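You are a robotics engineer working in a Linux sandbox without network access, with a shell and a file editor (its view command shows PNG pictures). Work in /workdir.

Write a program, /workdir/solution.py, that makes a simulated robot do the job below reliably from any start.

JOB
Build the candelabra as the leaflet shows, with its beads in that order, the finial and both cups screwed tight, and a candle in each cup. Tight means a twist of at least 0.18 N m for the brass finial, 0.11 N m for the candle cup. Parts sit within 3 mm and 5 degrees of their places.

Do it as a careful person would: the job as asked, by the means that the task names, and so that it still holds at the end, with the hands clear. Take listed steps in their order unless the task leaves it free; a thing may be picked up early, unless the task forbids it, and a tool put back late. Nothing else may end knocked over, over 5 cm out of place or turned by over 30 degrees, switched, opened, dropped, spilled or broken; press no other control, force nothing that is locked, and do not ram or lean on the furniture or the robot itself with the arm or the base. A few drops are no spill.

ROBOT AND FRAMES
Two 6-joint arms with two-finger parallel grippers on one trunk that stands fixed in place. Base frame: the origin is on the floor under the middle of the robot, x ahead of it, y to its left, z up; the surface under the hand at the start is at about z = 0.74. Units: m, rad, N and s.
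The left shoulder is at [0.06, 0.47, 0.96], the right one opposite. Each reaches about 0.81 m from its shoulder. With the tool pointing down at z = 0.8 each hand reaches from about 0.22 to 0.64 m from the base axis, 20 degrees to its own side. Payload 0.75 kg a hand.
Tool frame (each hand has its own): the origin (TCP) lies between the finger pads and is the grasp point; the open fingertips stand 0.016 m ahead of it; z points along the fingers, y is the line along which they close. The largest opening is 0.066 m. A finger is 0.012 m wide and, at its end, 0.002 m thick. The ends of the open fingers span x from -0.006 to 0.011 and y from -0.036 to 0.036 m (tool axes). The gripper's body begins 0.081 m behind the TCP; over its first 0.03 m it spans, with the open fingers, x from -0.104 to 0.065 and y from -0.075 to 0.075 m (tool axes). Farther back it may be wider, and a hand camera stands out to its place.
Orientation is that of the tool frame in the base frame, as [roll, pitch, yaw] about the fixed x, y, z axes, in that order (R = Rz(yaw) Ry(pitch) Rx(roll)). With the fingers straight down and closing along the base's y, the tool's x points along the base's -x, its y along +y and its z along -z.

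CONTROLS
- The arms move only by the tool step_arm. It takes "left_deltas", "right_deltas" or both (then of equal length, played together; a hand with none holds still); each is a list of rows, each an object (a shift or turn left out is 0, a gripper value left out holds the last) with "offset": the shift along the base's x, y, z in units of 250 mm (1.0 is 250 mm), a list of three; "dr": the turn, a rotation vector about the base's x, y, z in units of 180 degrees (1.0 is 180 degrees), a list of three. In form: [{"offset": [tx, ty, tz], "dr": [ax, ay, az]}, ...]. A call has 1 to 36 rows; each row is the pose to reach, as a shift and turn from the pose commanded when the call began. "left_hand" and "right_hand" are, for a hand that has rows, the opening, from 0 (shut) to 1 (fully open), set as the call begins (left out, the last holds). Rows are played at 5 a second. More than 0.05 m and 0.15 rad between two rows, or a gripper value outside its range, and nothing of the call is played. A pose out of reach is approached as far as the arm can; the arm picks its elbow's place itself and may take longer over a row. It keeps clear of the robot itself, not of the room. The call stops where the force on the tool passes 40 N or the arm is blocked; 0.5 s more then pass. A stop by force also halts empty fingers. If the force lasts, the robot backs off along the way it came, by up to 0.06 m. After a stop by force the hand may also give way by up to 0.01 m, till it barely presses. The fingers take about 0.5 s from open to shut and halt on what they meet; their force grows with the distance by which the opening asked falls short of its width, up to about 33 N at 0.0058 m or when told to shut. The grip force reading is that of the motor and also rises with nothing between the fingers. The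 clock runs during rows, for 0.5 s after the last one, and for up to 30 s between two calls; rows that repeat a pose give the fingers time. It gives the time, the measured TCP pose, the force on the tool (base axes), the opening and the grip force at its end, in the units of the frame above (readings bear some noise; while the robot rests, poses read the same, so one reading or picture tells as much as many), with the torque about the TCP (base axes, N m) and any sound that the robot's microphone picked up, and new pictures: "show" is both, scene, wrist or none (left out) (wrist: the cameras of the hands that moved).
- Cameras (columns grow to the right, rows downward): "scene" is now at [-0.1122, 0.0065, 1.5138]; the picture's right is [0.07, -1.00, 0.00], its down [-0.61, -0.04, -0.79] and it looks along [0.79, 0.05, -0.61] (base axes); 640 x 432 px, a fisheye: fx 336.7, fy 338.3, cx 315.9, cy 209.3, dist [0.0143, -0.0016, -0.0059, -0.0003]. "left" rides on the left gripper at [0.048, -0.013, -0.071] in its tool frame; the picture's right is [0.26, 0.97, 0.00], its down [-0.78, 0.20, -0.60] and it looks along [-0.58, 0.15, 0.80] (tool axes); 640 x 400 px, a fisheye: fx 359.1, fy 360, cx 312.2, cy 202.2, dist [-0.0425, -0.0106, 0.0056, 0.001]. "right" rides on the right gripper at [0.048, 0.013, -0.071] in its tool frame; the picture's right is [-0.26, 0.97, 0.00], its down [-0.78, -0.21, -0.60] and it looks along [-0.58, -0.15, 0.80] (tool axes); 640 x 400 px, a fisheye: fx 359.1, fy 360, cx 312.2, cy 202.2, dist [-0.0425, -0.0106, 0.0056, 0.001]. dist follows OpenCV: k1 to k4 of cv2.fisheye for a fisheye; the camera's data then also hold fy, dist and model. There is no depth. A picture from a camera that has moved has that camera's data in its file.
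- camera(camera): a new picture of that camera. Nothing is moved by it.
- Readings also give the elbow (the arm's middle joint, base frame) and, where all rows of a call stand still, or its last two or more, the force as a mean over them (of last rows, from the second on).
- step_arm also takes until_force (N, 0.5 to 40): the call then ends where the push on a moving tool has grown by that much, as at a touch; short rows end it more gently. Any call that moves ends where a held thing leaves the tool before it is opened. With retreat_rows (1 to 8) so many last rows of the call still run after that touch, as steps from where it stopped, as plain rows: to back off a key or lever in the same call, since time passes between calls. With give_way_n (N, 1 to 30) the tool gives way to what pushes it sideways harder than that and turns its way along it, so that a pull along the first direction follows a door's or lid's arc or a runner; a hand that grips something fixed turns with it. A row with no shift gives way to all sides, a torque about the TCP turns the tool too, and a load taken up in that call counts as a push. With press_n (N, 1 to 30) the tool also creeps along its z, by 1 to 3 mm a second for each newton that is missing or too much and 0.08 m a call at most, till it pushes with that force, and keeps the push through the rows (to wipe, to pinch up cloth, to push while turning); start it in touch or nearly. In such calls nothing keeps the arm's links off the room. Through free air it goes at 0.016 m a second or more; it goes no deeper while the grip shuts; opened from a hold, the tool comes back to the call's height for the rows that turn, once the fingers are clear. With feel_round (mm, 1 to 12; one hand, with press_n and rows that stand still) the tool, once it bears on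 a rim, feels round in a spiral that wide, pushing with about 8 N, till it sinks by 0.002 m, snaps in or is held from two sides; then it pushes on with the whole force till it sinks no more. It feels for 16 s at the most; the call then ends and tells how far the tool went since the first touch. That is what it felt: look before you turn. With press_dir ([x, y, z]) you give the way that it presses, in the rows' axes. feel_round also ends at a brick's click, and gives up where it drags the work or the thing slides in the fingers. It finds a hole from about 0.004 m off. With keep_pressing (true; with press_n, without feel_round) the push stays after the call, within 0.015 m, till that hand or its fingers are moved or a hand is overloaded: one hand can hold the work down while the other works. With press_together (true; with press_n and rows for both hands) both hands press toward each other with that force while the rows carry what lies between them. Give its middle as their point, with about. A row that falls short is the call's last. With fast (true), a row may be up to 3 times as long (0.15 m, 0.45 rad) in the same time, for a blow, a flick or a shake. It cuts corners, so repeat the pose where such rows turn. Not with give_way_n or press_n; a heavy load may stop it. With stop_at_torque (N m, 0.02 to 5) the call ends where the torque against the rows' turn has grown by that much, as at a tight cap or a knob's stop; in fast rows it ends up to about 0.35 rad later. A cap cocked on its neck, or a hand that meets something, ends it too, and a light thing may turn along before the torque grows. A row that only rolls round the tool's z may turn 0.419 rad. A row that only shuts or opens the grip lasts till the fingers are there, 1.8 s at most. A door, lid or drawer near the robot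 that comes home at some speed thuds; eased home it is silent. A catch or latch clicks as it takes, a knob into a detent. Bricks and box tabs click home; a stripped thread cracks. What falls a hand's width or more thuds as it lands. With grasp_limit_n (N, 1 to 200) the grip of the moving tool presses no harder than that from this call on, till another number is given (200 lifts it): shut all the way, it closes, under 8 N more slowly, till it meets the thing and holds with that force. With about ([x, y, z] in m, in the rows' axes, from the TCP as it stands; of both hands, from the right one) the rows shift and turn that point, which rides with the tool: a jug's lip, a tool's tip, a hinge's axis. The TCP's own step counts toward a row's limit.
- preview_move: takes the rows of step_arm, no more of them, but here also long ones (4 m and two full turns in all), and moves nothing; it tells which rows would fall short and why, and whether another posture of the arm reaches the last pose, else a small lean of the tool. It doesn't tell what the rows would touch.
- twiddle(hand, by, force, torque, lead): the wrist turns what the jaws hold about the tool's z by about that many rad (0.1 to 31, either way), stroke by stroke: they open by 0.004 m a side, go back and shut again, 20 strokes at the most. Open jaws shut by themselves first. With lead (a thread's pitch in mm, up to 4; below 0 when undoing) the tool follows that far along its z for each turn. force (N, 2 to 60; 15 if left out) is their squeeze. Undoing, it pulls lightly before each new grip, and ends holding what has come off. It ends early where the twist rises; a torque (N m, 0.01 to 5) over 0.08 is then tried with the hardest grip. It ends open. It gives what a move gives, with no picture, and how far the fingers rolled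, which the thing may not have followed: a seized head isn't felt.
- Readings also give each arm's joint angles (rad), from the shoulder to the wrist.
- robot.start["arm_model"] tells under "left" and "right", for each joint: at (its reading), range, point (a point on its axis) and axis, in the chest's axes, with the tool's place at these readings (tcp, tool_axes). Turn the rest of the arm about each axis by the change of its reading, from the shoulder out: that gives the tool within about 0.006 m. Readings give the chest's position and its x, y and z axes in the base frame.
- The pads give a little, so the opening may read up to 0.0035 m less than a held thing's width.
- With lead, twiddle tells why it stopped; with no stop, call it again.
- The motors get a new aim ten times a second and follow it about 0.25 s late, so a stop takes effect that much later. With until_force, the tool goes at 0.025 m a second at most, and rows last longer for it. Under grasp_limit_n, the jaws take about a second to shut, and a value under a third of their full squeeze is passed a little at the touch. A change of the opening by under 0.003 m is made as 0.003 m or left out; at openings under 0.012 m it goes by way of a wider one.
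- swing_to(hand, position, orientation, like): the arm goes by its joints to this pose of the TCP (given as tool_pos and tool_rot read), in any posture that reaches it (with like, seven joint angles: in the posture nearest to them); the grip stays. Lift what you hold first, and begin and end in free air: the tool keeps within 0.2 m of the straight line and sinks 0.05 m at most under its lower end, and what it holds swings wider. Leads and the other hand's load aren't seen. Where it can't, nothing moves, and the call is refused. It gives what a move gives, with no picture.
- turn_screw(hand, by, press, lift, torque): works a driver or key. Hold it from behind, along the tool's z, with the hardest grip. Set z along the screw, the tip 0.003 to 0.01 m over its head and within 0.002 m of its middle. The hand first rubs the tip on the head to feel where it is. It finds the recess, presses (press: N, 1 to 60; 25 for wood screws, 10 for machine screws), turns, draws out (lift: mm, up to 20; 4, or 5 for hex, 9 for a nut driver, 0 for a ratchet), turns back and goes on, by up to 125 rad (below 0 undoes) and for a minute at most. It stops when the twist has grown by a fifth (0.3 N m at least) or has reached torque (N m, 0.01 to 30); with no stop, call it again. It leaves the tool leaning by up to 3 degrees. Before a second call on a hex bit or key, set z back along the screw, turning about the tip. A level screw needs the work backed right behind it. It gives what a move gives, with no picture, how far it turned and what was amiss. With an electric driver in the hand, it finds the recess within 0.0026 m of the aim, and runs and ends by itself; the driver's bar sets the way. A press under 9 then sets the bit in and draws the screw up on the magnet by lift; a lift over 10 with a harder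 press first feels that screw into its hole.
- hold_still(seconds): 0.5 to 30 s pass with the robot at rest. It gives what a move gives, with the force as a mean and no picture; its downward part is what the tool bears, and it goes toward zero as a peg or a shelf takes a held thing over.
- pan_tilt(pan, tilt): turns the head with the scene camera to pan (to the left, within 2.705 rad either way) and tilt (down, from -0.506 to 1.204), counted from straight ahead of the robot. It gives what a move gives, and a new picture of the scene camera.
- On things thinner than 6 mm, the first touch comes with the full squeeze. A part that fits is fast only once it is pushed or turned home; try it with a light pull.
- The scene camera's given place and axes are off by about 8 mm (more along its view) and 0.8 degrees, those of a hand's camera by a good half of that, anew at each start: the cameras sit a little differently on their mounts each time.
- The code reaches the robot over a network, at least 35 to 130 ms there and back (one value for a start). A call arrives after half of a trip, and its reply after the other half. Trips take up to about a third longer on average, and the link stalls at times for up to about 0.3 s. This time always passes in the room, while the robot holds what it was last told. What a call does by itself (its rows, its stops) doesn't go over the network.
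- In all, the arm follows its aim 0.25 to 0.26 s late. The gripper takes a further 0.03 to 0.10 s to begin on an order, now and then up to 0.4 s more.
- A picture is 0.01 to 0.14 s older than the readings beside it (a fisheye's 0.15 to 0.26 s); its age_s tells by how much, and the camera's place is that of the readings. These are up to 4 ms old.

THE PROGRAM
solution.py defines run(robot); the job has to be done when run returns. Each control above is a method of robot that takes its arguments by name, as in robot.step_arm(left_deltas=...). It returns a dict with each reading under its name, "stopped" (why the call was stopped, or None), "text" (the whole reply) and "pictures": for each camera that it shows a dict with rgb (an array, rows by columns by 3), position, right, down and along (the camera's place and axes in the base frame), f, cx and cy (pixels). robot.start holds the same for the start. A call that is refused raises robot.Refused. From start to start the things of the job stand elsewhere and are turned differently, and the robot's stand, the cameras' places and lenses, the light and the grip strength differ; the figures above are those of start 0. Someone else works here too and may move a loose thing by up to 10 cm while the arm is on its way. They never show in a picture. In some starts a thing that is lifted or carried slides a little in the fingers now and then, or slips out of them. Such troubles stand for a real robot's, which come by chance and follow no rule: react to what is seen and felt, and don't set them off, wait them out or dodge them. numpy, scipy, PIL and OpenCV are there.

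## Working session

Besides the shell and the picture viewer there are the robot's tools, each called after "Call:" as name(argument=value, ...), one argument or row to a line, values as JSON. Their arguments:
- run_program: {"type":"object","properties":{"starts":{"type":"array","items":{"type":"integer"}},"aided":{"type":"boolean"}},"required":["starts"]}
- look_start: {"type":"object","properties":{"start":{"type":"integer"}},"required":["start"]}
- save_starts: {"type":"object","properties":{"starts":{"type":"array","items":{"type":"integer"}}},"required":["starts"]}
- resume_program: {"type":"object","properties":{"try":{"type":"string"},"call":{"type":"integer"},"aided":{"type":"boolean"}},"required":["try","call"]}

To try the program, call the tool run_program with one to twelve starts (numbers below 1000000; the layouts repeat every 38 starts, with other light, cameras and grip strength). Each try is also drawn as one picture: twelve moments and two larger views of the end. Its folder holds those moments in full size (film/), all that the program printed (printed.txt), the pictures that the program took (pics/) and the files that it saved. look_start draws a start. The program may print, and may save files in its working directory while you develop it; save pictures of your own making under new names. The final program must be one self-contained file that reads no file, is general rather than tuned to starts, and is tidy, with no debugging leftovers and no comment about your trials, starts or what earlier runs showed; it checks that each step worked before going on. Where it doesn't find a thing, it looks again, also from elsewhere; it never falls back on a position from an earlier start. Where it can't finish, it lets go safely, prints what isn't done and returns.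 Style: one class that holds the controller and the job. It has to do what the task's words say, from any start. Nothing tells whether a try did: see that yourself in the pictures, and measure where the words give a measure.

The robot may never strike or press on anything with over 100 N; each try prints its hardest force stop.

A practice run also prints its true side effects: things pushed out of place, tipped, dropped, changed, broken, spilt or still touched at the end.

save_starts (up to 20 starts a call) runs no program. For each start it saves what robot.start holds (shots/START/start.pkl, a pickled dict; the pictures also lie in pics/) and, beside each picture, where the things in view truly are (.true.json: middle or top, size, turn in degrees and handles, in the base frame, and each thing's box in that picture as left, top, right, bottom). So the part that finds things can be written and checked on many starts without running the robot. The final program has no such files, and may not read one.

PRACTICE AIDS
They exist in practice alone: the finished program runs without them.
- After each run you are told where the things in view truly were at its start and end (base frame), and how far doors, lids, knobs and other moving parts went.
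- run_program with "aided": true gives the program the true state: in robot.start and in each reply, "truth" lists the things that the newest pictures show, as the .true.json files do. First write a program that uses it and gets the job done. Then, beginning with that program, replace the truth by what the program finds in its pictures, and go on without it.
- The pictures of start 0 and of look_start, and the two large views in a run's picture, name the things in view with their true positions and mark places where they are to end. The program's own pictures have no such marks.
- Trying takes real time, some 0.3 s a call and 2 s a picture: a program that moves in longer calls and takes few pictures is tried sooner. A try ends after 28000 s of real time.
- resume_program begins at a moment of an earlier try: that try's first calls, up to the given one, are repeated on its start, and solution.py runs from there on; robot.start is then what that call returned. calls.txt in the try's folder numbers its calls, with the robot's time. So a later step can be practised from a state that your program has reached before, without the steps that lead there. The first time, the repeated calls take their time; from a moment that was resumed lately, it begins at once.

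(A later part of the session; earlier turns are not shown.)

```bash
cd /workdir; cat > dev/brief.sh <<'E'
#!/bin/bash
# compact story of a run
grep -E ' (pick|PICKFAIL|put|PUTBACK|DROP|SURVEY|MOUNTFAIL|mounted|slid|REFUSED) |#|tight' /workdir/runs/$1/steps.txt | grep -v '^    [a-z]' | awk '{ if($2=="pick") printf "%s:%s%s ",$3,substr($4,1,1),substr($5,1,4); else if($2=="put") printf "> "; else if($2=="mounted") printf "OK%s\n",$1; else if($2=="tight") printf "T%s ",$3; else if($2=="DROP") printf "DROP "; else if($2=="PICKFAIL") {g=$0; sub(/.*gap/,"gap",g); sub(/False.*/,"",g); printf "%s-PICKFAIL:%s%s(%s) ",$1,substr($4,1,1),substr($5,1,4),g} else {g=$0; gsub(/\.0|missing \[\] |SURVEY|None|stopped in row|the commanded pose is now the measured one|\047/,"",g); gsub(/  +/," ",g); printf "{%s} ",substr(g,1,110)} }'; echo
E
chmod +x dev/brief.sh; for s in 3 22 16; do echo "--$s"; dev/brief.sh 028_start$s; done
```

```text
--3
{ 31 62s []} cup:l0.2 > { 92 slid [477.4 -18.9 740. ] [320. -30. 740.] 90 [322. -30.9 740. ] 0.91 T(318,-30,740 y-108 t0)} { 105 # [ 6 (left hand): the held thing left the tool; ] [move, follow, play]} 106-PICKFAIL:l0.2(gap 0.0 found 0.85 ) { 136 39s [(blue, [387, 186, 740], 0)]} blue:l0.2 OK213
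cream:l0.2 OK286
green:l0.2 DROP { 309 # [left hand out of reach, approached as far as the arm can: row 6 (row 6: joint 5 at its end (1 is at th} { 338 41s [(green, [286, 198, 740], 0)]} green:l0.2 OK409
finial:r0.0 > arm:l0.2 OK511
red:l0.2 DROP { 534 # [left hand out of reach, approached as far as the arm can: row 7 (row 7: joint 5 at its end (1 is at th} { 563 44s [(red, [267, 293, 740], 0)]} red:l-0.2 OK614
finial:r0.0 DROP { 666 47s [(finial, [402, -255, 753], 90)]} finial:r0.88 > finial:r0.0 T0.05 T0.24 T0.24 T0.25 OK907
dish:r0.0 { 943 33s [(dish, [297, -559, 1029], 1)]} { 956 PUTBACK dish [ 399.6 -240.8 740. ]} { 956 MOUNTFAIL dish found 0.88 False T(399,-236,784 y-2 t0) } dish:r0.0 OK1010
dish:r-0.2 OK1061
cup:l0.0 DROP {1108 54s [(cup, [516, 113, 755], 90)]} cup:l0.0 T0.19 OK1210
cup:r-0.7 {1231 # [ 4 (right hand): the held thing left the tool; ] [travel, follow, play]} > {1262 58s [(cup, [545, 68, 755], 90)]} cup:l0.88 > cup:r0.0 T0.21 OK1383
candle:r0.0 DROP OK1610
candle:r0.35 OK1661

--22
{ 31 61s []} { 65 dish 38s [(dish, [252, 305, 740], 0)]} 65-PICKFAIL:l0.0(gap 66.1 found 0.0 ) { 85 slid [428.8 131.5 740. ] [335. 165. 740.] 160 [338.3 160.8 740. ] 0.77 T(338,171,740 y-48 t0)} blue:l0.35 OK173
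cream:l0.0 OK241
green:l0.0 DROP { 289 42s [(green, [541, 158, 740], 0)]} green:l0.2 OK353
cup:l0.0 > arm:l0.0 OK443
red:l-0.2 DROP { 494 41s [(red, [240, 378, 740], 0)]} red:l-0.2 OK556
finial:l0.0 DROP { 607 49s [(finial, [249, -77, 753], 90)]} finial:r0.88 > finial:l0.0 { 668 PUTBACK finial [370.7 59.9 740. ]} { 668 MOUNTFAIL finial found 0.54 False T(372,73,781 y98 t44) T(338,171,740 y-48 t0)} { 700 finial 41s [(finial, [351, 77, 740], 0)]} 700-PICKFAIL:l0.0(gap 66.1 found 0.17 ) finial:l0.0 { 794 PUTBACK finial [370. 61. 740.]} { 794 MOUNTFAIL finial found 0.5 False T(366,74,772 y-41 t125) T(338,171,740 y-48 t0)} finial:l0.0 { 828 PUTBACK finial [370. 60.6 740. ]} { 828 MOUNTFAIL finial found 0.48 False T(365,75,770 y-99 t124) T(338,171,740 y-48 t0)} finial:l0.0 { 892 PUTBACK finial [370.2 59.6 740. ]} { 892 MOUNTFAIL finial found 0.43 False T(368,74,774 y-114 t125) T(338,171,740 y-48 t0)} finial:l0.0 { 932 PUTBACK finial [370.6 60.1 740. ]} { 932 MOUNTFAIL finial found 0.44 False T(365,73,773 y-96 t125) T(338,171,740 y-48 t0)} finial:l0.0 { 968 PUTBACK finial [370.3 58.8 740. ]} { 968 MOUNTFAIL finial found 0.34 False T(367,72,771 y-95 t127) T(338,171,740 y-48 t0)} finial:l0.0 {1056 PUTBACK finial [370.2 59.9 740. ]} {1056 MOUNTFAIL finial found 0.52 False T(369,71,779 y-69 t124) T(338,171,740 y-48 t0)} 
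--16
{ 31 54s []} { 63 foot 38s [(foot, [412, 213, 740], 0)]} { 63 slid [448.4 159.7 740. ] [335. 120. 740.] 0 [411.9 213.2 740. ] 01 T(412,206,740 y92 t0)} green:l0.0 > { 114 slid [412.2 213.4 740. ] [335. 120. 740.] 0 [337.8 121.5 740. ] 0.78 T(337,115,740 y94 t0)} blue:l0.2 OK184
cream:l0.0 OK264
green:l0.0 DROP { 311 41s [(green, [316, 231, 740], 0)]} green:l0.0 OK377
red:l-0.2 > arm:l-0.2 OK474
red:l0.0 DROP { 497 # [left hand out of reach, approached as far as the arm can: row 4 (row 4: joint 5 at its end (1 is at th} { 526 43s [(red, [374, 281, 740], 0)]} red:l0.0 OK584
finial:l0.0 DROP { 634 55s [(finial, [284, -60, 753], 90)]} { 681 finial 41s []} 681-PICKFAIL:r-1.5(gap 66.0 found 0.36 ) { 730 finial 39s []} 730-PICKFAIL:r1.57(gap 65.6 found 0.47 ) { 782 finial 38s []} 782-PICKFAIL:r-1.5(gap 65.6 found 0.37 ) { 829 finial 50s [(finial, [268, -41, 753], 90)]} 829-PICKFAIL:r1.57(gap 65.6 found 0.41 ) { 880 finial 50s []} 880-PICKFAIL:r1.57(gap 65.6 found 0.39 ) finial:l1.57 > finial:l0.8 > finial:l0.0 T0.26 OK1063
dish:r0.35 OK1134
dish:r0.0 > dish:l0.0 OK1221
cup:l0.0 DROP {1270 68s [(cup, [322, -44, 740], 0)]} cup:l0.0 T0.25 OK1374
cup:r0.0 > cup:l0.0 T0.2 OK1503
candle:r0.5 DROP {1553 46s [(candle, [774, -102, 751], 90)]} candle:r0.5 OK1622
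```

```bash
cd /workdir; wc -l src/*.py; cat src/a_geometry.py src/b_shapes.py
```

```text
  131 src/a_geometry.py
   70 src/b_shapes.py
  200 src/c_vision.py
   74 src/d_grips.py
  245 src/e_filter.py
  114 src/f_search.py
  150 src/g_motion.py
  148 src/h_planning.py
  225 src/i_handling.py
  101 src/j_job.py
    8 src/z_run.py
 1466 total
"""Builds the candelabra that the leaflet shows.

Outlines of the parts are fitted to every picture. One Kalman filter holds the
places of the parts together with the errors of the arms and cameras, so each
look also calibrates the robot. Every step is checked by eye or by touch.
"""
import contextlib
import itertools
from types import SimpleNamespace as Record

import cv2
import numpy as np
from numpy.linalg import inv, norm
from scipy.linalg import block_diag
from scipy.ndimage import maximum_filter1d
from scipy.spatial import ConvexHull
from scipy.spatial.transform import Rotation

MM = 0.001
TABLE = 0.74


# ---------------------------------------------------------------- rigid motions

def frame(rotation, position):
    pose = np.eye(4)
    pose[:3, :3], pose[:3, 3] = rotation, position
    return pose


def twist(step):
    """The pose that a shift and a rotation vector, six numbers, stand for."""
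    return frame(cv2.Rodrigues(np.array(step[3:], float))[0], step[:3])


def untwist(pose):
    return np.concatenate([pose[:3, 3], Rotation.from_matrix(pose[:3, :3]).as_rotvec()])


def shift(x=0.0, y=0.0, z=0.0):
    return frame(np.eye(3), (x, y, z))


def turn(x=0.0, y=0.0, z=0.0):
    return twist((0, 0, 0, x, y, z))


def apply(pose, points):
    return np.asarray(points) @ pose[:3, :3].T + pose[:3, 3]


def adjoint(pose):
    """Carries a small motion from the pose's own axes to the outer ones."""
    (x, y, z), rotation = pose[:3, 3], pose[:3, :3]
    matrix = np.zeros((6, 6))
    matrix[:3, :3] = matrix[3:, 3:] = rotation
    matrix[:3, 3:] = np.array([[0, -z, y], [z, 0, -x], [-y, x, 0]]) @ rotation
    return matrix


def tilt(pose):
    return np.arccos(np.clip(pose[2, 2], -1, 1))


def bearing(vector):
    return np.arctan2(vector[1], vector[0])


def cheapest(options):
    return min(options, key=lambda option: option[0])


def ramp(value, zero, one):
    return np.clip((value - zero) / (one - zero), 0, 1)


# ---------------------------------------------------------------- the arms

SHOULDERS = {'left': (0.06, 0.47, 0.96), 'right': (0.06, -0.47, 0.96)}
JOINT_SIGNS = {'left': np.array([-1, 1, 1, -1, 1, -1]), 'right': np.ones(6)}
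JOINT_AXES = (2, 1, 1, 2, 1, 2)
ELBOW_OFFSET, UPPER_ARM, FOREARM, HAND_LENGTH = 0.0595, 0.3, 0.3, 0.1998
LINKS = (shift(), shift(ELBOW_OFFSET, 0, UPPER_ARM), shift(z=FOREARM), shift(), shift(), shift(z=HAND_LENGTH))
DOWN = turn(y=np.pi)
PLATFORM_FRONT, PLATFORM_TOP = 0.184, 0.818
ROLL_LIMIT, ROLL_FRICTION = 2.85, 0.04


def chain(angles):
    """The frames from the shoulder, joint by joint, to the tool."""
    frames = [np.eye(4)]
    for angle, axis, link in zip(angles, JOINT_AXES, LINKS):
        frames.append(frames[-1] @ turn(*np.eye(3)[axis] * angle) @ link)
    return frames


def screws(angles):
    """The motion that each joint causes, as columns, in the shoulder's frame."""
    return np.array([adjoint(f)[:, 3 + axis] for f, axis in zip(chain(angles), JOINT_AXES)]).T


def solve_joints(pose):
    """Joint angles for a tool pose in the shoulder's frame; the elbow stays a little bent if that is too far."""
    wrist = apply(pose, (0, 0, -HAND_LENGTH))
    upper, kink = np.hypot(ELBOW_OFFSET, UPPER_ARM), np.arctan2(ELBOW_OFFSET, UPPER_ARM)
    bend = np.arccos(np.clip((wrist @ wrist - upper ** 2 - FOREARM ** 2) / (2 * upper * FOREARM), -1, 0.96))
    lean = (np.arctan2(norm(wrist[:2]), wrist[2])
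            - np.arctan2(FOREARM * np.sin(bend), upper + FOREARM * np.cos(bend)))
    rest = turn(y=-lean - bend) @ turn(z=-bearing(wrist)) @ pose
    return np.array([bearing(wrist), lean - kink, bend + kink,
                     bearing(rest[:2, 2]), tilt(rest), np.arctan2(rest[2, 1], -rest[2, 0])])


def gravity(angles):
    """The torque of the arm's own weight on each joint."""
    frames = chain(angles)
    elbow, wrist = frames[2][:3, 3], frames[3][:3, 3]
    motions, torque = screws(angles), np.zeros(6)
    for weight, (x, y, _), joints in ((7.8, elbow / 2, 2), (8.8, (elbow + wrist) / 2, 3),
                                      (7.8, wrist + 0.08 * frames[6][:3, 2], 6)):
        torque[:joints] += weight * (np.array([0, 0, -1, -y, x, 0]) @ motions)[:joints]
    return torque


def lead(angles, way):
    """How far the command has to be ahead of joints that sag, and stick when moved that way."""
    torque = gravity(angles)
    friction = np.array([3.5, 13 + abs(torque[1]), max(3.8 * abs(torque[2]) - 3, 4), 3, 3, 3])
    return (way * friction - torque * (0, 3.1, 2.2, 0, 0, 0)) / 1000


# ---------------------------------------------------------------- shapes (in mm, as convex pieces)

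def solid(colour, points, every=1):
    points = np.array(points, float) * MM
    centre = points.mean(0)
    flat = np.linalg.matrix_rank(points - centre, 1e-6) < 3
    faces = None if flat else np.unique(ConvexHull(points[::every]).equations.round(6), axis=0)
    return Record(colour=colour, points=points, centre=centre, faces=faces,
                  radius=norm(points - centre, axis=1).max())


def turned(colour, profile, x=0):
    """A piece that is round about z, from (radius, height) pairs."""
    angles = np.linspace(0, 2 * np.pi, 72, endpoint=False)
    return solid(colour, [(x + r * np.cos(a), r * np.sin(a), z) for r, z in profile for a in angles], every=3)


def box(colour, xs, ys, zs):
    return solid(colour, list(itertools.product(xs, ys, zs)))


def bead(colour, height, radii):
    lower = list(zip(radii, np.array([0, 0.06, 0.18, 0.34, 0.5]) * height))
    return [turned(colour, lower + [(r, height - z) for r, z in lower[-2::-1]]), turned('bore', [(5.8, height)])]


def printed(colour, right, up, wide, high):
    """An oval on the leaflet's sheet, which leans back from its lower edge."""
    return solid(colour, apply(turn(x=1.08), [(right + wide * np.cos(a), up + high * np.sin(a), 0)
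                                              for a in np.arange(24) * np.pi / 12]))


def finger(side):
    return [solid('black', [(x, side * y, 16) for x in (-1.85, 8.24) for y in (0, 1.87)]
                  + [(x, side * y, -30) for x in (-17.6, 17.7) for y in (4.2, 21)])]


SHAPES = {
    'foot': [turned('brown', [(62.5, 0), (62.5, 10.8), (25.5, 25.7), (8, 28)]),
             turned('brass', [(4.8, 28), (4.8, 155.8), (2.2, 157)])],
    'blue': bead('blue', 30, (13.7, 20.5, 23.85, 25.8, 26.35)),
    'green': bead('green', 38, (13.7, 16.25, 18.1, 19.05, 19.45)),
    'red': bead('red', 24, (12.4, 14.65, 15.65, 16.2, 16.5)),
    'dish': [turned('teal', [(23.25, 0), (25.75, 3.6), (28, 12)])],
    'block': [box('wood', (-65, 65), (-30, 30), (0, 26))],
    'rest': [box('wood', (-56, -44), (-30, 30), (0, 14)), box('cream', (44, 56), (-30, 30), (0, 14)),
             box('cream', (-44, 44), (-12, 12), (0, 5))],
    'leaflet': [printed('red', -49, 145, 12.5, 12), printed('blue', -49, 233, 17, 13),
                printed('green', 151, 234, 12.5, 14), printed('brown', -150, 201, 22, 11),
                solid(None, [(x, y, z) for x in (-212, 212) for y, z in ((0, 0), (141, 265), (193, 0))])],
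    'arm': [turned('brass', [(15, 0), (15, 8)])] + [piece for side in (-1, 1) for piece in (
        box('brass', (side * 12, side * 76), (-5.9, 5.9), (0, 8)),
        turned('brass', [(12, 0), (12, 8)], side * 85),
        turned('brass', [(2.9, 8), (2.9, 20.2), (2.1, 21)], side * 85))],
    'candle': [turned('wax', [(9.7, 0), (11, 1.5), (10.75, 87.7), (4.6, 97.5)])],
    'cup': [turned('mirror', [(12, 8), (14.35, 10.4), (14.2, 30)]), turned('mirror', [(11.15, 0), (11.15, 8)]),
            turned('mirror', [(14.2, 30), (15.45, 33.3), (15.45, 34)])],
    'finial': [turned('brass', [(12.75, 0), (12.95, 3), (12.95, 16.7), (7.15, 25.3), (1.9, 31)])],
    'cream': bead('cream', 16, (14, 18.6, 20.7, 21.8, 22.25))[::-1],
}



def attitudes(kind, fallen):
    """The ways in which a thing may rest on the table: upright, and on its side if it may have fallen."""
    angles = [0] * (kind != 'candle') + [np.pi / 2] * (fallen and kind in ('green', 'red', 'finial', 'cup', 'candle'))
    points = np.vstack([piece.points for piece in SHAPES[kind]])
    return [shift(z=TABLE - apply(turn(y=angle), points)[:, 2].min()) @ turn(y=angle) for angle in angles]
```

```bash
cd /workdir; cat src/c_vision.py src/d_grips.py
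```

```text
# ---------------------------------------------------------------- pictures

# Lowest and highest hue in degrees and least saturation, with the table taken as white.
HUES = {'blue': (197, 225, 0.25), 'teal': (168, 196, 0.25), 'green': (75, 135, 0.25), 'red': (-20, 14, 0.3),
        'brown': (5, 35, 0.25), 'brass': (35, 55, 0.4), 'wax': (38, 52, 0.35), 'wood': (25, 38, 0.3),
        'mirror': (35, 130, 0.3)}


def camera_pose(picture):
    axes = np.c_[picture['right'], picture['down'], picture['along']]
    return frame(Rotation.from_matrix(axes).as_matrix(), picture['position'])


def make_view(picture, camera, reply=None):
    """A white-balanced picture with its lens and the readings that came with it."""
    rgb = picture['rgb'].astype(np.float32)
    view = Record(camera=camera, reply=reply, focal=np.array([picture['f'], picture['fy']]), masks={},
                  middle=np.array([picture['cx'], picture['cy']]), size=np.array(rgb.shape[1::-1]),
                  distortion=np.r_[picture['dist'][::-1], 1])
    pose = camera_pose(picture)
    pixels = np.mgrid[2:view.size[0]:4, 2:view.size[1]:4].reshape(2, -1).T
    x, y, _ = on_level(view, pose, pixels, TABLE).T
    colours = rgb[pixels[:, 1], pixels[:, 0]]
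    grey = (colours.max(1) > 60) & (colours.min(1) > 0.7 * colours.max(1))
    table = grey & (abs(x - 0.5) < 0.3) & (abs(y) < 0.7)
    white = np.median(next((colours[k] for k in (table, grey) if k.sum() > 100), colours), axis=0)
    view.rgb = cv2.GaussianBlur(rgb / np.maximum(white, 1), (0, 0), 0.7)
    hue, view.saturation, view.value = cv2.split(cv2.cvtColor(view.rgb, cv2.COLOR_RGB2HSV))
    view.hue = (hue + 60) % 360 - 60
    return view


def mask(view, colour):
    """How much each pixel looks like that colour, from 0 to 1."""
    if colour not in view.masks:
        hue, saturation, value = view.hue, view.saturation, view.value
        if colour == 'bore':
            like = ramp(value, 0.6, 0.05)
        elif colour == 'black':
            like = ramp(value, 0.3, 0.2) * ramp(saturation * value, 0.1, 0.06)
        elif colour == 'cream':
            warmth = (view.rgb[..., 0] - view.rgb[..., 2]) / (value + 0.01)
            like = ramp(value, 0.3, 0.45) * ramp(saturation, 0.45, 0.3) * ramp(warmth, 0, 0.07)
        else:
            low, high, least = HUES[colour]
            like = (ramp(hue, low - 2, low + 2) * ramp(hue, high + 2, high - 2)
                    * ramp(saturation, least - 0.12, least + 0.12) * ramp(saturation * value, 0.05, 0.1))
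        view.masks[colour] = like.astype(np.float32)
    return view.masks[colour]


def project(view, points):
    off_axis = np.hypot(points[..., 0], points[..., 1]) + 1e-12
    angle = np.arctan2(off_axis, points[..., 2])
    scale = angle * np.polyval(view.distortion, angle ** 2) / off_axis
    return view.middle + view.focal * points[..., :2] * scale[..., None]


def rays(view, pixels):
    flat = (pixels - view.middle) / view.focal
    angle = seen = norm(flat, axis=-1, keepdims=True) + 1e-12
    for _ in range(5):
        angle = seen / np.polyval(view.distortion, angle ** 2)
    return np.concatenate([flat / seen * np.sin(angle), np.cos(angle)], -1)


def on_level(view, pose, pixels, height):
    """Where the rays of these pixels meet a level plane."""
    way = rays(view, pixels) @ pose[:3, :3].T
    return pose[:3, 3] + way * (height - pose[2, 3]) / np.minimum(way[..., 2:], -1e-6)


def sample(image, pixels):
    return cv2.remap(image, pixels.astype(np.float32), None, cv2.INTER_LINEAR, borderMode=cv2.BORDER_REPLICATE)


def silhouette(view, piece, pose):
    """Evenly spaced points, in the camera's frame, on the outline of a piece, and its direction at each."""
    points, centre = apply(pose, piece.points), apply(pose, piece.centre)
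    facing = points @ (turn(z=bearing(centre)) @ turn(y=np.arccos(centre[2] / norm(centre))))[:3, :3]
    if centre[2] + piece.radius < 0.4 * norm(centre) or facing[:, 2].min() < 3 * MM:
        return np.zeros((0, 3)), np.zeros((0, 3))
    hull = cv2.convexHull((facing[:, :2] / facing[:, 2:] * 1000).astype(np.float32), returnPoints=False)[:, 0]
    corners = points[np.append(hull, hull[0])]
    depth = norm(corners, axis=1)
    arc = np.append(0, np.cumsum(norm(np.diff(corners / depth[:, None], axis=0), axis=1))) * view.focal[0]
    count = int(np.clip(arc[-1] / 3, 16, 160))
    part, index = np.modf(np.interp((np.arange(count) + 0.5) / count * arc[-1], arc, np.arange(len(arc))))
    index = index.astype(int)
    part = part * depth[index] / (part * depth[index] + (1 - part) * depth[index + 1])
    along = corners[index + 1] - corners[index]
    return corners[index] + part[:, None] * along, along


def entry(piece, pose, points, margin):
    """The share of the way from the camera to each point at which a piece is entered; infinite if missed."""
    back = inv(pose)
    normals, offsets = piece.faces[:, :3], piece.faces[:, 3]
    rate = points @ back[:3, :3].T @ normals.T + 1e-12
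    share = (margin - normals @ back[:3, 3] - offsets) / rate
    first, last = np.where(rate < 0, share, 0).max(1), np.where(rate > 0, share, np.inf).min(1)
    return np.where(first < last, first, np.inf)


def outline(view, own, others):
    """The visible outline of the pieces `own`; these and `others` are (piece, pose in the camera) pairs."""
    pieces = own + others
    centres = np.array([apply(pose, piece.centre) for piece, pose in pieces])
    depth = norm(centres, axis=1)
    span = np.arcsin(np.minimum([piece.radius for piece, _ in pieces] / depth, 1))
    apart = np.arccos(np.clip(centres @ centres.T / np.outer(depth, depth), -1, 1))
    pixel = depth / view.focal[0]
    found, whole = [], 0
    for i, (piece, pose) in enumerate(own):
        if piece.colour is None:
            continue
        points, along = silhouette(view, piece, pose)
        whole += len(points)
        pixels = project(view, points)
        seen = ((pixels > 3) & (pixels < view.size - 4)).all(1) & (points[:, 2] > 0)
        if piece.colour == 'black':
            seen &= apply(inv(pose), points)[:, 2] > -20 * MM
        if piece.colour == 'bore':
            seen &= inv(pose)[2, 3] - piece.centre[2] > 0.4 * depth[i]
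        for k in np.flatnonzero(apart[i] < span + span[i] + 0.01):
            other, other_pose = pieces[k]
            if k != i and other.faces is not None and seen.any():
                limit = np.inf if other.colour == piece.colour else 1 - (1.5 * MM + 4 * pixel[k]) / depth[i]
                margin = min(1.5 * pixel[k], 0.5 * MM if k < len(own) else np.inf)
                seen &= entry(other, other_pose, points, margin) >= limit
        if seen.sum() >= 3:
            way = project(view, points[seen] + along[seen] / 1000) - pixels[seen]
            normals = way[:, ::-1] * (1, -1) / (norm(way, axis=1, keepdims=True) + 1e-15)
            found.append((points[seen], pixels[seen], normals, [piece.colour] * seen.sum()))
    if not found:
        return None
    points, pixels, normals, colours = map(np.concatenate, zip(*found))
    return Record(points=points, pixels=pixels, normals=normals, colours=colours, share=len(points) / whole)


def own_colour(view, line, pixels):
    """For each outline point's row of pixels: how much they look like the piece that it lies on."""
    like = np.zeros(pixels.shape[:2])
    for colour in set(line.colours):
        chosen = line.colours == colour
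        like[chosen] = sample(mask(view, colour), pixels[chosen])
    return like


def edges(view, line, reach):
    """For each outline point: the distance outward to the best edge, its weight, and if the robot hides it."""
    steps = np.arange(-2 * reach - 6, 2 * reach + 7) / 2
    pixels = line.pixels[:, None] + line.normals[:, None] * steps[:, None]
    rgb, own, dark = sample(view.rgb, pixels), own_colour(view, line, pixels), sample(mask(view, 'black'), pixels)
    change = norm(rgb[:, 6:-4] - rgb[:, 4:-6], axis=2)
    inside, outside = np.maximum(own[:, :-12], own[:, 2:-10]), np.minimum(own[:, 12:], own[:, 10:-2])
    cream, bore, black = (line.colours[:, None] == name for name in ('cream', 'bore', 'black'))
    dark = dark * ~(bore | black)
    like = np.clip(inside - outside, 0, 1)
    like = np.where(cream, 0.7 * like + 0.3 * inside, np.where(bore, ramp(like, 0, 0.3), like))
    like *= 1 - np.maximum(dark[:, 12:], dark[:, 9:-3])
    here = change[:, 1:-1]
    score = like * here / (here + np.where(cream | bore, 0.03, 0.08))
    score *= (here >= change[:, 2:]) & (here >= change[:, :-2])
    steps, rows = steps[6:-6], np.arange(len(score))
    best = (score * (1 - 0.3 * (steps / reach) ** 2)).argmax(1)
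    before, peak, after = (change[rows, best + k] for k in range(3))
    distance = steps[best] + np.clip((after - before) / (2 * peak - before - after + 1e-9), -1, 1) / 4
    return distance, ramp(score[rows, best], 0.08, 0.35), dark[:, 2 * reach + 12] > 0.5


def best_shift(view, line, reach):
    """The shift in the picture that best puts the outline round the right colours."""
    step = 1 + reach // 15
    shifts = np.mgrid[-reach:reach + 1:step, -reach:reach + 1:step].reshape(2, -1).T
    pixels, across = line.pixels[:, None] + shifts, line.normals[:, None] * (1 + step)
    score = (own_colour(view, line, pixels - across) - own_colour(view, line, pixels + across)).mean(0)
    return shifts[(score - 0.05 * (norm(shifts, axis=1) / reach) ** 2).argmax()]


def lens_slopes(view, line):
    """Outward motion of the outline per error of the lens: its middle (2), its scale (2) and its blur."""
    return np.c_[line.normals, line.normals * (line.pixels - view.middle), np.ones(len(line.pixels))]


def slopes(view, line):
    """Outward motion of the outline, in pixels, per motion in the camera's frame (6) and lens error (5)."""
    pixels = project(view, line.points)
    rate = np.stack([((project(view, line.points + step) - pixels) * line.normals).sum(1)
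                     for step in np.eye(3) * 1e-6], 1) * 1e6
    return np.c_[rate, np.cross(line.points, rate), lens_slopes(view, line)]


def patches(view, colour):
    """The pixels of each connected patch of a colour."""
    _, labels, stats, _ = cv2.connectedComponentsWithStats((mask(view, colour) > 0.5).astype(np.uint8))
    return [np.argwhere(labels[y:y + high, x:x + wide] == label)[:, ::-1] + (x, y)
            for label, (x, y, wide, high, area) in enumerate(stats) if label and 12 < area < 20000]


# ---------------------------------------------------------------- grips and seats (in mm)

def grip(height, depth, width, steepest, spare=16):
    """The pads meet a part `height` above its bottom and `depth` ahead of the TCP, and open by `spare`.

    The tool may be pitched by up to `steepest` while it mounts the part.
    """
    return Record(height=height * MM, depth=depth * MM, width=width * MM, steepest=steepest,
                  opening=min(width + spare, 66) * MM)


def seat(kind, parent, x, height, mouth):
    """A part ends at `height` on its parent, and first meets the rod, stud or cup at `mouth`."""
    return Record(kind=kind, parent=parent, place=shift(x * MM, 0, height * MM), depth=(mouth - height) * MM)


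GRIPS = {'foot': grip(82, 6, 9, 0.8, 24), 'blue': grip(15, 10, 52.5, 0.5), 'cream': grip(8.5, 11, 42.5, 0.5),
         'green': grip(19, 9, 38.5, 0.35), 'red': grip(12, 10, 32.3, 0.5), 'arm': grip(5, 13, 29.5, 0.5),
         'finial': grip(10, 9, 25.3, 0), 'dish': grip(11, 9, 54.5, 0.5), 'cup': grip(22, 8, 28.7, 0),
         'candle': grip(68, 6, 20, 0.8)}
SEATS = ([seat(kind, 'foot', 0, height, 157) for kind, height in
          (('blue', 28), ('cream', 58), ('green', 74), ('arm', 112), ('red', 120), ('finial', 144))]
         + [seat(kind, 'arm', x, height, mouth) for kind, height, mouth in
            (('dish', 8, 21), ('cup', 12, 21), ('candle', 27, 46)) for x in (-85, 85)])
TIGHT, SPARE_TORQUE = {'finial': 0.18, 'cup': 0.11}, 0.07
AFTER_ARM = ('red', 'finial', 'dish', 'cup', 'candle')
SPAN = np.linspace((-85 * MM, 0, 0), (85 * MM, 0, 0), 5)
WIDEST = 0.066
PITCHES = (-0.25, 0.0, 0.2, 0.35, 0.5, 0.65, 0.8, 0.95)
LYING_PITCHES = [side * pitch for pitch in (0.72, 0.8, 0.88, 1.25, np.pi / 2) for side in (1, -1)]


def hold(kind, pitch):
    """The pose, in the tool's frame, of an upright part that is gripped with the tool pitched outward."""
    return (shift(2.5 * MM * (kind not in TIGHT), 0, GRIPS[kind].depth)
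            @ DOWN @ turn(y=pitch) @ shift(z=-GRIPS[kind].height))


def spins(kind, place):
    """The angles about a part's own axis from which it can be gripped."""
    if tilt(place) > 1:
        return bearing(place[2]) + np.add.outer((0, np.pi), (0, -0.35, 0.35)).ravel()
    if kind == 'arm':
        return np.add.outer((0, np.pi), (0, -0.25, 0.25, -0.5, 0.5)).ravel()
    return np.arange(24) * np.pi / 12


def gripper_balls(opening):
    """Balls (x, y, z, radius) in the tool's frame: six for the fingertips, then fingers, body, cameras and wrist."""
    half = opening / MM / 2
    one = [(-1, 1, 15, 1), (8, 1, 15, 1), (3, 2, 11, 3), (-3, 5, 2, 4), (8, 5, 2, 4), (-5, 8, -12, 6),
           (8, 8, -12, 6), (-9, 13, -28, 9), (9, 13, -28, 9), (-8, 16, -46, 13), (8, 16, -46, 13),
           (-12, 16, -68, 14), (12, 16, -68, 14)]
    balls = [(x, side * (half + y), z, r) for x, y, z, r in one for side in (-1, 1)]
    balls += [(x, y, -95, 14) for x in (-24, -8, 8, 24) for y in np.linspace(-64, 64, 9)]
    balls += [(52, y, -78, 15) for y in (-14, 14)]
    balls += [(x, y, z, 17) for x in (-50, -70, -88) for y in (-10, 10) for z in (-98, -125, -150)]
    balls += [(0, 0, z, 38) for z in (-135, -170, -200)]
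    return np.array(balls) * MM


OPEN_GRIPPER = gripper_balls(WIDEST)


def bounding_balls(thing):
    return np.array([np.append(piece.centre, piece.radius) for piece in thing.pieces])


def placed(poses, balls):
    """The balls as they lie for each of several poses."""
    centres = (poses[:, None, :3, :3] @ balls[:, :3, None])[..., 0] + poses[:, None, :3, 3]
    return np.dstack([centres, np.broadcast_to(balls[:, 3], centres.shape[:2])])
```

```bash
cd /workdir; cat src/e_filter.py
```

```text
# ---------------------------------------------------------------- the robot at work

def doubt(level, height, lean, spin=0.0):
    """Standard deviations of a pose: in mm on the level and in height, in rad of lean and of spin."""
    return np.array([level * MM, level * MM, height * MM, lean, lean, spin])


STOCK = ('foot', 'blue', 'green', 'red', 'dish', 'dish', 'block', 'leaflet', 'arm', 'candle', 'candle',
         'cup', 'cup', 'finial', 'cream', 'rest')
NAMES = {kind: kind + ' bead' * (kind in ('blue', 'cream', 'green', 'red')) for kind in STOCK}
# From where the left hand looks over the table: x, y, z, heading and pitch. The right hand mirrors them.
LOOKOUTS = ((0.3, 0.42, 1.05, 0, 0), (0.3, 0.14, 1.03, 0, -0.1), (0.42, 0.15, 1.0, 1.3, 0),
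            (0.36, 0.2, 0.97, -0.8, 0.4), (0.5, 0.2, 1.02, -1.6, 0), (0.52, 0.42, 1.02, -1.2, 0))


class Builder:
    """The estimate of the scene, the control of both arms, and the job."""

    def __init__(self, robot):
        self.robot = robot
        self.state, self.covariance = np.zeros(0), np.zeros((0, 0))
        self.hands = [self.new_hand(name) for name in SHOULDERS]
        self.head = self.new_camera(None, np.eye(4), doubt(6, 12, 0.012, 0.012))
        self.stock = [self.new_thing(kind) for kind in STOCK]
        (self.foot,), (self.arm,) = self.all_of('foot'), self.all_of('arm')
        for side, candle in zip((-1, 1), self.all_of('candle')):
            self.attach(candle, self.all_of('block')[0], shift(side * 35 * MM, 0, 6 * MM), doubt(0.7, 0.3, 0.02))
        self.reply, self.table, self.site, self.surveys, self.bad_grips = None, None, np.zeros(3), 0, []
        self.read(robot.start)

    # ------------------------------------------------------------ the estimate

    def new_block(self, deviations):
        """Adds unknowns to the filter and gives their place in its state."""
        start = len(self.state)
        self.state = np.append(self.state, np.zeros(len(deviations)))
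        self.covariance = block_diag(self.covariance, np.diag(np.square(deviations)))
        return slice(start, len(self.state))

    def reset_block(self, block, covariance):
        self.state[block] = self.covariance[block] = self.covariance[:, block] = 0
        self.covariance[block, block] = covariance

    def new_body(self, kind, parent, base, deviations, **more):
        return Record(number=len(self.state), kind=kind, parent=parent, base=base,
                      block=self.new_block(deviations), **more)

    def new_camera(self, parent, base, deviations):
        return self.new_body('camera', parent, base, deviations, lens=self.new_block([1.5, 1.5, 0.003, 0.003, 0.4]))

    def new_hand(self, name):
        start = self.robot.start
        shoulder = self.new_body('shoulder', None, shift(*SHOULDERS[name]), doubt(7, 4, 0.005, 0.005))
        hand = self.new_body('hand', shoulder, None, [0.012] * 3 + [0.04] * 3, name=name, held=None,
                             sag=self.new_block([0, 0.001, 0.0015, 0.005, 0.005, 0]),
                             jitter=self.new_block(np.zeros(6)), anchored=False)
        tool = frame(Rotation.from_euler('xyz', start[name + '_tool_rot']).as_matrix(), start[name + '_tool_pos'])
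        mount = inv(tool) @ camera_pose(start['pictures'][name])
        hand.camera = self.new_camera(hand, mount, doubt(3, 5, 0.005, 0.007))
        hand.fingers = [self.new_body('finger', hand, None, np.zeros(6), pieces=finger(side)) for side in (-1, 1)]
        return hand

    def new_thing(self, kind):
        return self.new_body(kind, None, np.eye(4), np.zeros(6), pieces=SHAPES[kind],
                             found=None, located=False, seat=None)

    @property
    def things(self):
        """All things whose places are known."""
        return [thing for thing in self.stock if thing.located]

    def all_of(self, kind):
        return [thing for thing in self.stock if thing.kind == kind]

    def read(self, reply):
        """Takes over the readings of a reply."""
        self.reply = reply
        for hand in self.hands:
            hand.angles = np.delete(reply[hand.name + '_joint angles'], 2) * JOINT_SIGNS[hand.name]
            hand.torque = gravity(hand.angles)
            hand.gap = reply[hand.name + '_finger_gap']
            self.reset_block(hand.jitter, np.eye(6) * 0.0008 ** 2)
            for side, body in zip((-1, 1), hand.fingers):
                body.base = shift(y=side * hand.gap / 2)
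        return reply

    def joint_errors(self, hand, torque):
        return self.state[hand.block] + self.state[hand.sag] * torque + self.state[hand.jitter]

    def pose(self, body):
        """Where a body truly is, in the base frame, as far as is known."""
        if body is None:
            return np.eye(4)
        if body.kind == 'hand':
            return self.pose(body.parent) @ chain(body.angles + self.joint_errors(body, body.torque))[-1]
        return self.pose(body.parent) @ body.base @ twist(self.state[body.block])

    def position(self, body):
        return self.pose(body)[:3, 3]

    def sensitivity(self, body):
        """How a body moves, in the base frame, with each unknown."""
        if body is None:
            return np.zeros((6, len(self.state)))
        rate = self.sensitivity(body.parent)
        if body.kind == 'hand':
            motions = adjoint(self.pose(body.parent)) @ screws(body.angles + self.joint_errors(body, body.torque))
            rate[:, body.block] = rate[:, body.jitter] = motions
            rate[:, body.sag] = motions * body.torque
        else:
            rate[:, body.block] = adjoint(self.pose(body))
        return rate

    def attach(self, thing, parent, pose, deviations, pivot=0.0):
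        """From now on the thing rides with `parent`; it may lean about a point at height `pivot`."""
        thing.parent, thing.base = parent, inv(self.pose(parent)) @ pose
        self.reset_block(thing.block, 0)
        self.loosen(thing, deviations, pivot)

    def loosen(self, thing, deviations, pivot=0.0):
        pose = self.pose(thing)
        spread = adjoint(inv(pose) @ shift(*apply(pose, (0, 0, pivot)))) * deviations
        self.covariance[thing.block, thing.block] += spread @ spread.T

    # ------------------------------------------------------------ looking

    def expected_outline(self, view, thing):
        back = inv(self.pose(view.camera))
        own, others = [], []
        for body in self.things + (view.camera.parent.fingers if view.camera.parent else []):
            pose = back @ self.pose(body)
            (own if body is thing else others).extend((piece, pose) for piece in body.pieces)
        line = outline(view, own, others)
        if line is None or len(line.pixels) < 8:
            return None
        line.pixels += line.normals * (lens_slopes(view, line) @ self.state[view.camera.lens])[:, None]
        return line

    def track(self, view, thing, enough=0.4):
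        """Fits a thing's outline to a picture and keeps the result if enough of it is found.

        Gives the share of the visible outline that was found, or None if too little is in view.
        """
        line = self.expected_outline(view, thing)
        if line is None or line.share < 0.15:
            return None
        link = np.vstack([adjoint(inv(self.pose(view.camera))) @ (self.sensitivity(thing) - self.sensitivity(view.camera)),
                          np.eye(len(self.state))[view.camera.lens]])
        cross = self.covariance @ link.T
        prior, before, pull = link @ cross, self.state, np.zeros(11)

        def spread(covariance):
            return np.sqrt(max(np.einsum('ij,jk,ik->i', rates, covariance, rates).max(), 0))

        rates, left = slopes(view, line), prior
        if spread(prior) > 1.5:
            slide = np.linalg.lstsq(line.normals, rates, rcond=None)[0]
            gain = slide.T @ inv(slide @ prior @ slide.T + np.eye(2))
            pull = gain @ best_shift(view, line, int(min(3.5 * spread(prior), 70)))
            left = prior - prior @ gain @ slide @ prior
        reach = int(np.clip(3 * spread(left), 3, 16))
        slack = 0.7 + 0.25 * MM * view.focal[0] / norm(line.points, axis=1).mean()
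        for reach in (reach, (reach + 3) // 2, 3, 3, 2) if reach > 3 else (3, 2):
            self.state = before + cross @ pull
            line = self.expected_outline(view, thing)
            if line is None:
                self.state = before
                return None
            distance, quality, hidden = edges(view, line, reach)
            rates = slopes(view, line)
            measured = distance + rates @ prior @ pull
            common = np.c_[line.normals, np.ones(len(distance))] * 0.25 * slack
            for scale in (reach, max(reach / 2, slack)):
                weight = quality / (1 + (distance / scale) ** 2) ** 2 / (1.5 * slack) ** 2
                weighted = rates.T * weight
                weighted -= weighted @ common @ inv(np.eye(3) + common.T * weight @ common) @ (common.T * weight)
                gain = inv(np.eye(11) + weighted @ rates @ prior) @ weighted
                pull = gain @ measured
                distance = measured - rates @ prior @ pull
        self.state = before
        if line.share * (1 - hidden.mean()) < 0.15:
            return None
        found = (quality * ramp(abs(distance), 2 * slack, slack))[~hidden].mean() * (pull @ prior @ pull < 40)
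        if found >= enough:
            self.state = before + cross @ pull
            covariance = self.covariance - cross @ gain @ rates @ cross.T
            self.covariance = (covariance + covariance.T) / 2
        return found

    def family(self, thing):
        """A thing and all that rides on it."""
        return [thing] + [member for other in self.stock if other.parent is thing for member in self.family(other)]

    def set_located(self, thing, located):
        for member in self.family(thing):
            member.located = located

    def refit(self, view, thing, deviations):
        """Tracks a thing and its family, and allows for a disturbance where that fits clearly better."""
        members, state, covariance, fits = self.family(thing), self.state, self.covariance, []
        for disturbed in (False, True):
            self.state, self.covariance = state, covariance.copy()
            self.loosen(thing, deviations * disturbed, GRIPS[thing.kind].height if thing.parent else 0)
            found = [self.track(view, member) for member in members]
            shares = [share for share in found if share is not None]
            fits.append((sum(shares) - 0.08 * disturbed * len(shares), found, self.state, self.covariance))
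            if thing.parent is None and min(shares, default=1) > 0.7:
                break
        _, found, self.state, self.covariance = max(fits, key=lambda fit: fit[0])
        for member, share in zip(members, found):
            member.found = share

    def find_heading(self, view):
        """The candelabra's arm may have turned far about the rod: tries all headings if its own fits badly."""
        arm, base, fits = self.arm, self.arm.base, []
        now = self.track(view, arm, enough=np.inf)
        if now is None or now > 0.6:
            return
        for angle in np.linspace(-np.pi / 2, np.pi / 2, 60):
            arm.base = base @ turn(z=angle)
            fits.append(((self.track(view, arm, enough=np.inf) or 0) - 0.1 * abs(angle), angle))
        share, angle = max(fits)
        turned_far = share > max(now + 0.15, 0.5)
        arm.base = base @ turn(z=angle * turned_far)
        self.loosen(arm, doubt(0, 0, 0, 0.05 * turned_far))

    def photograph(self, hand):
        """A view from a hand that has come to rest."""
        self.play(hand, [], rest=1, show='wrist')
        view = make_view(self.reply['pictures'][hand.name], hand.camera, self.reply)
        if hand.gap > 0.06:
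            for body in hand.fingers:
                self.track(view, body)
        return view

    def look(self, hand):
        """Fits all things to a new picture, and notes for each how much of it was found."""
        view = self.photograph(hand)
        if self.arm.parent is self.foot:
            self.find_heading(view)
        for thing in self.things:
            if thing.parent is None:
                self.refit(view, thing, doubt(5, 0, 0, 0.1))
        if hand.held:
            self.refit(view, hand.held, doubt(3, 3, 0.12, 0.1))
```

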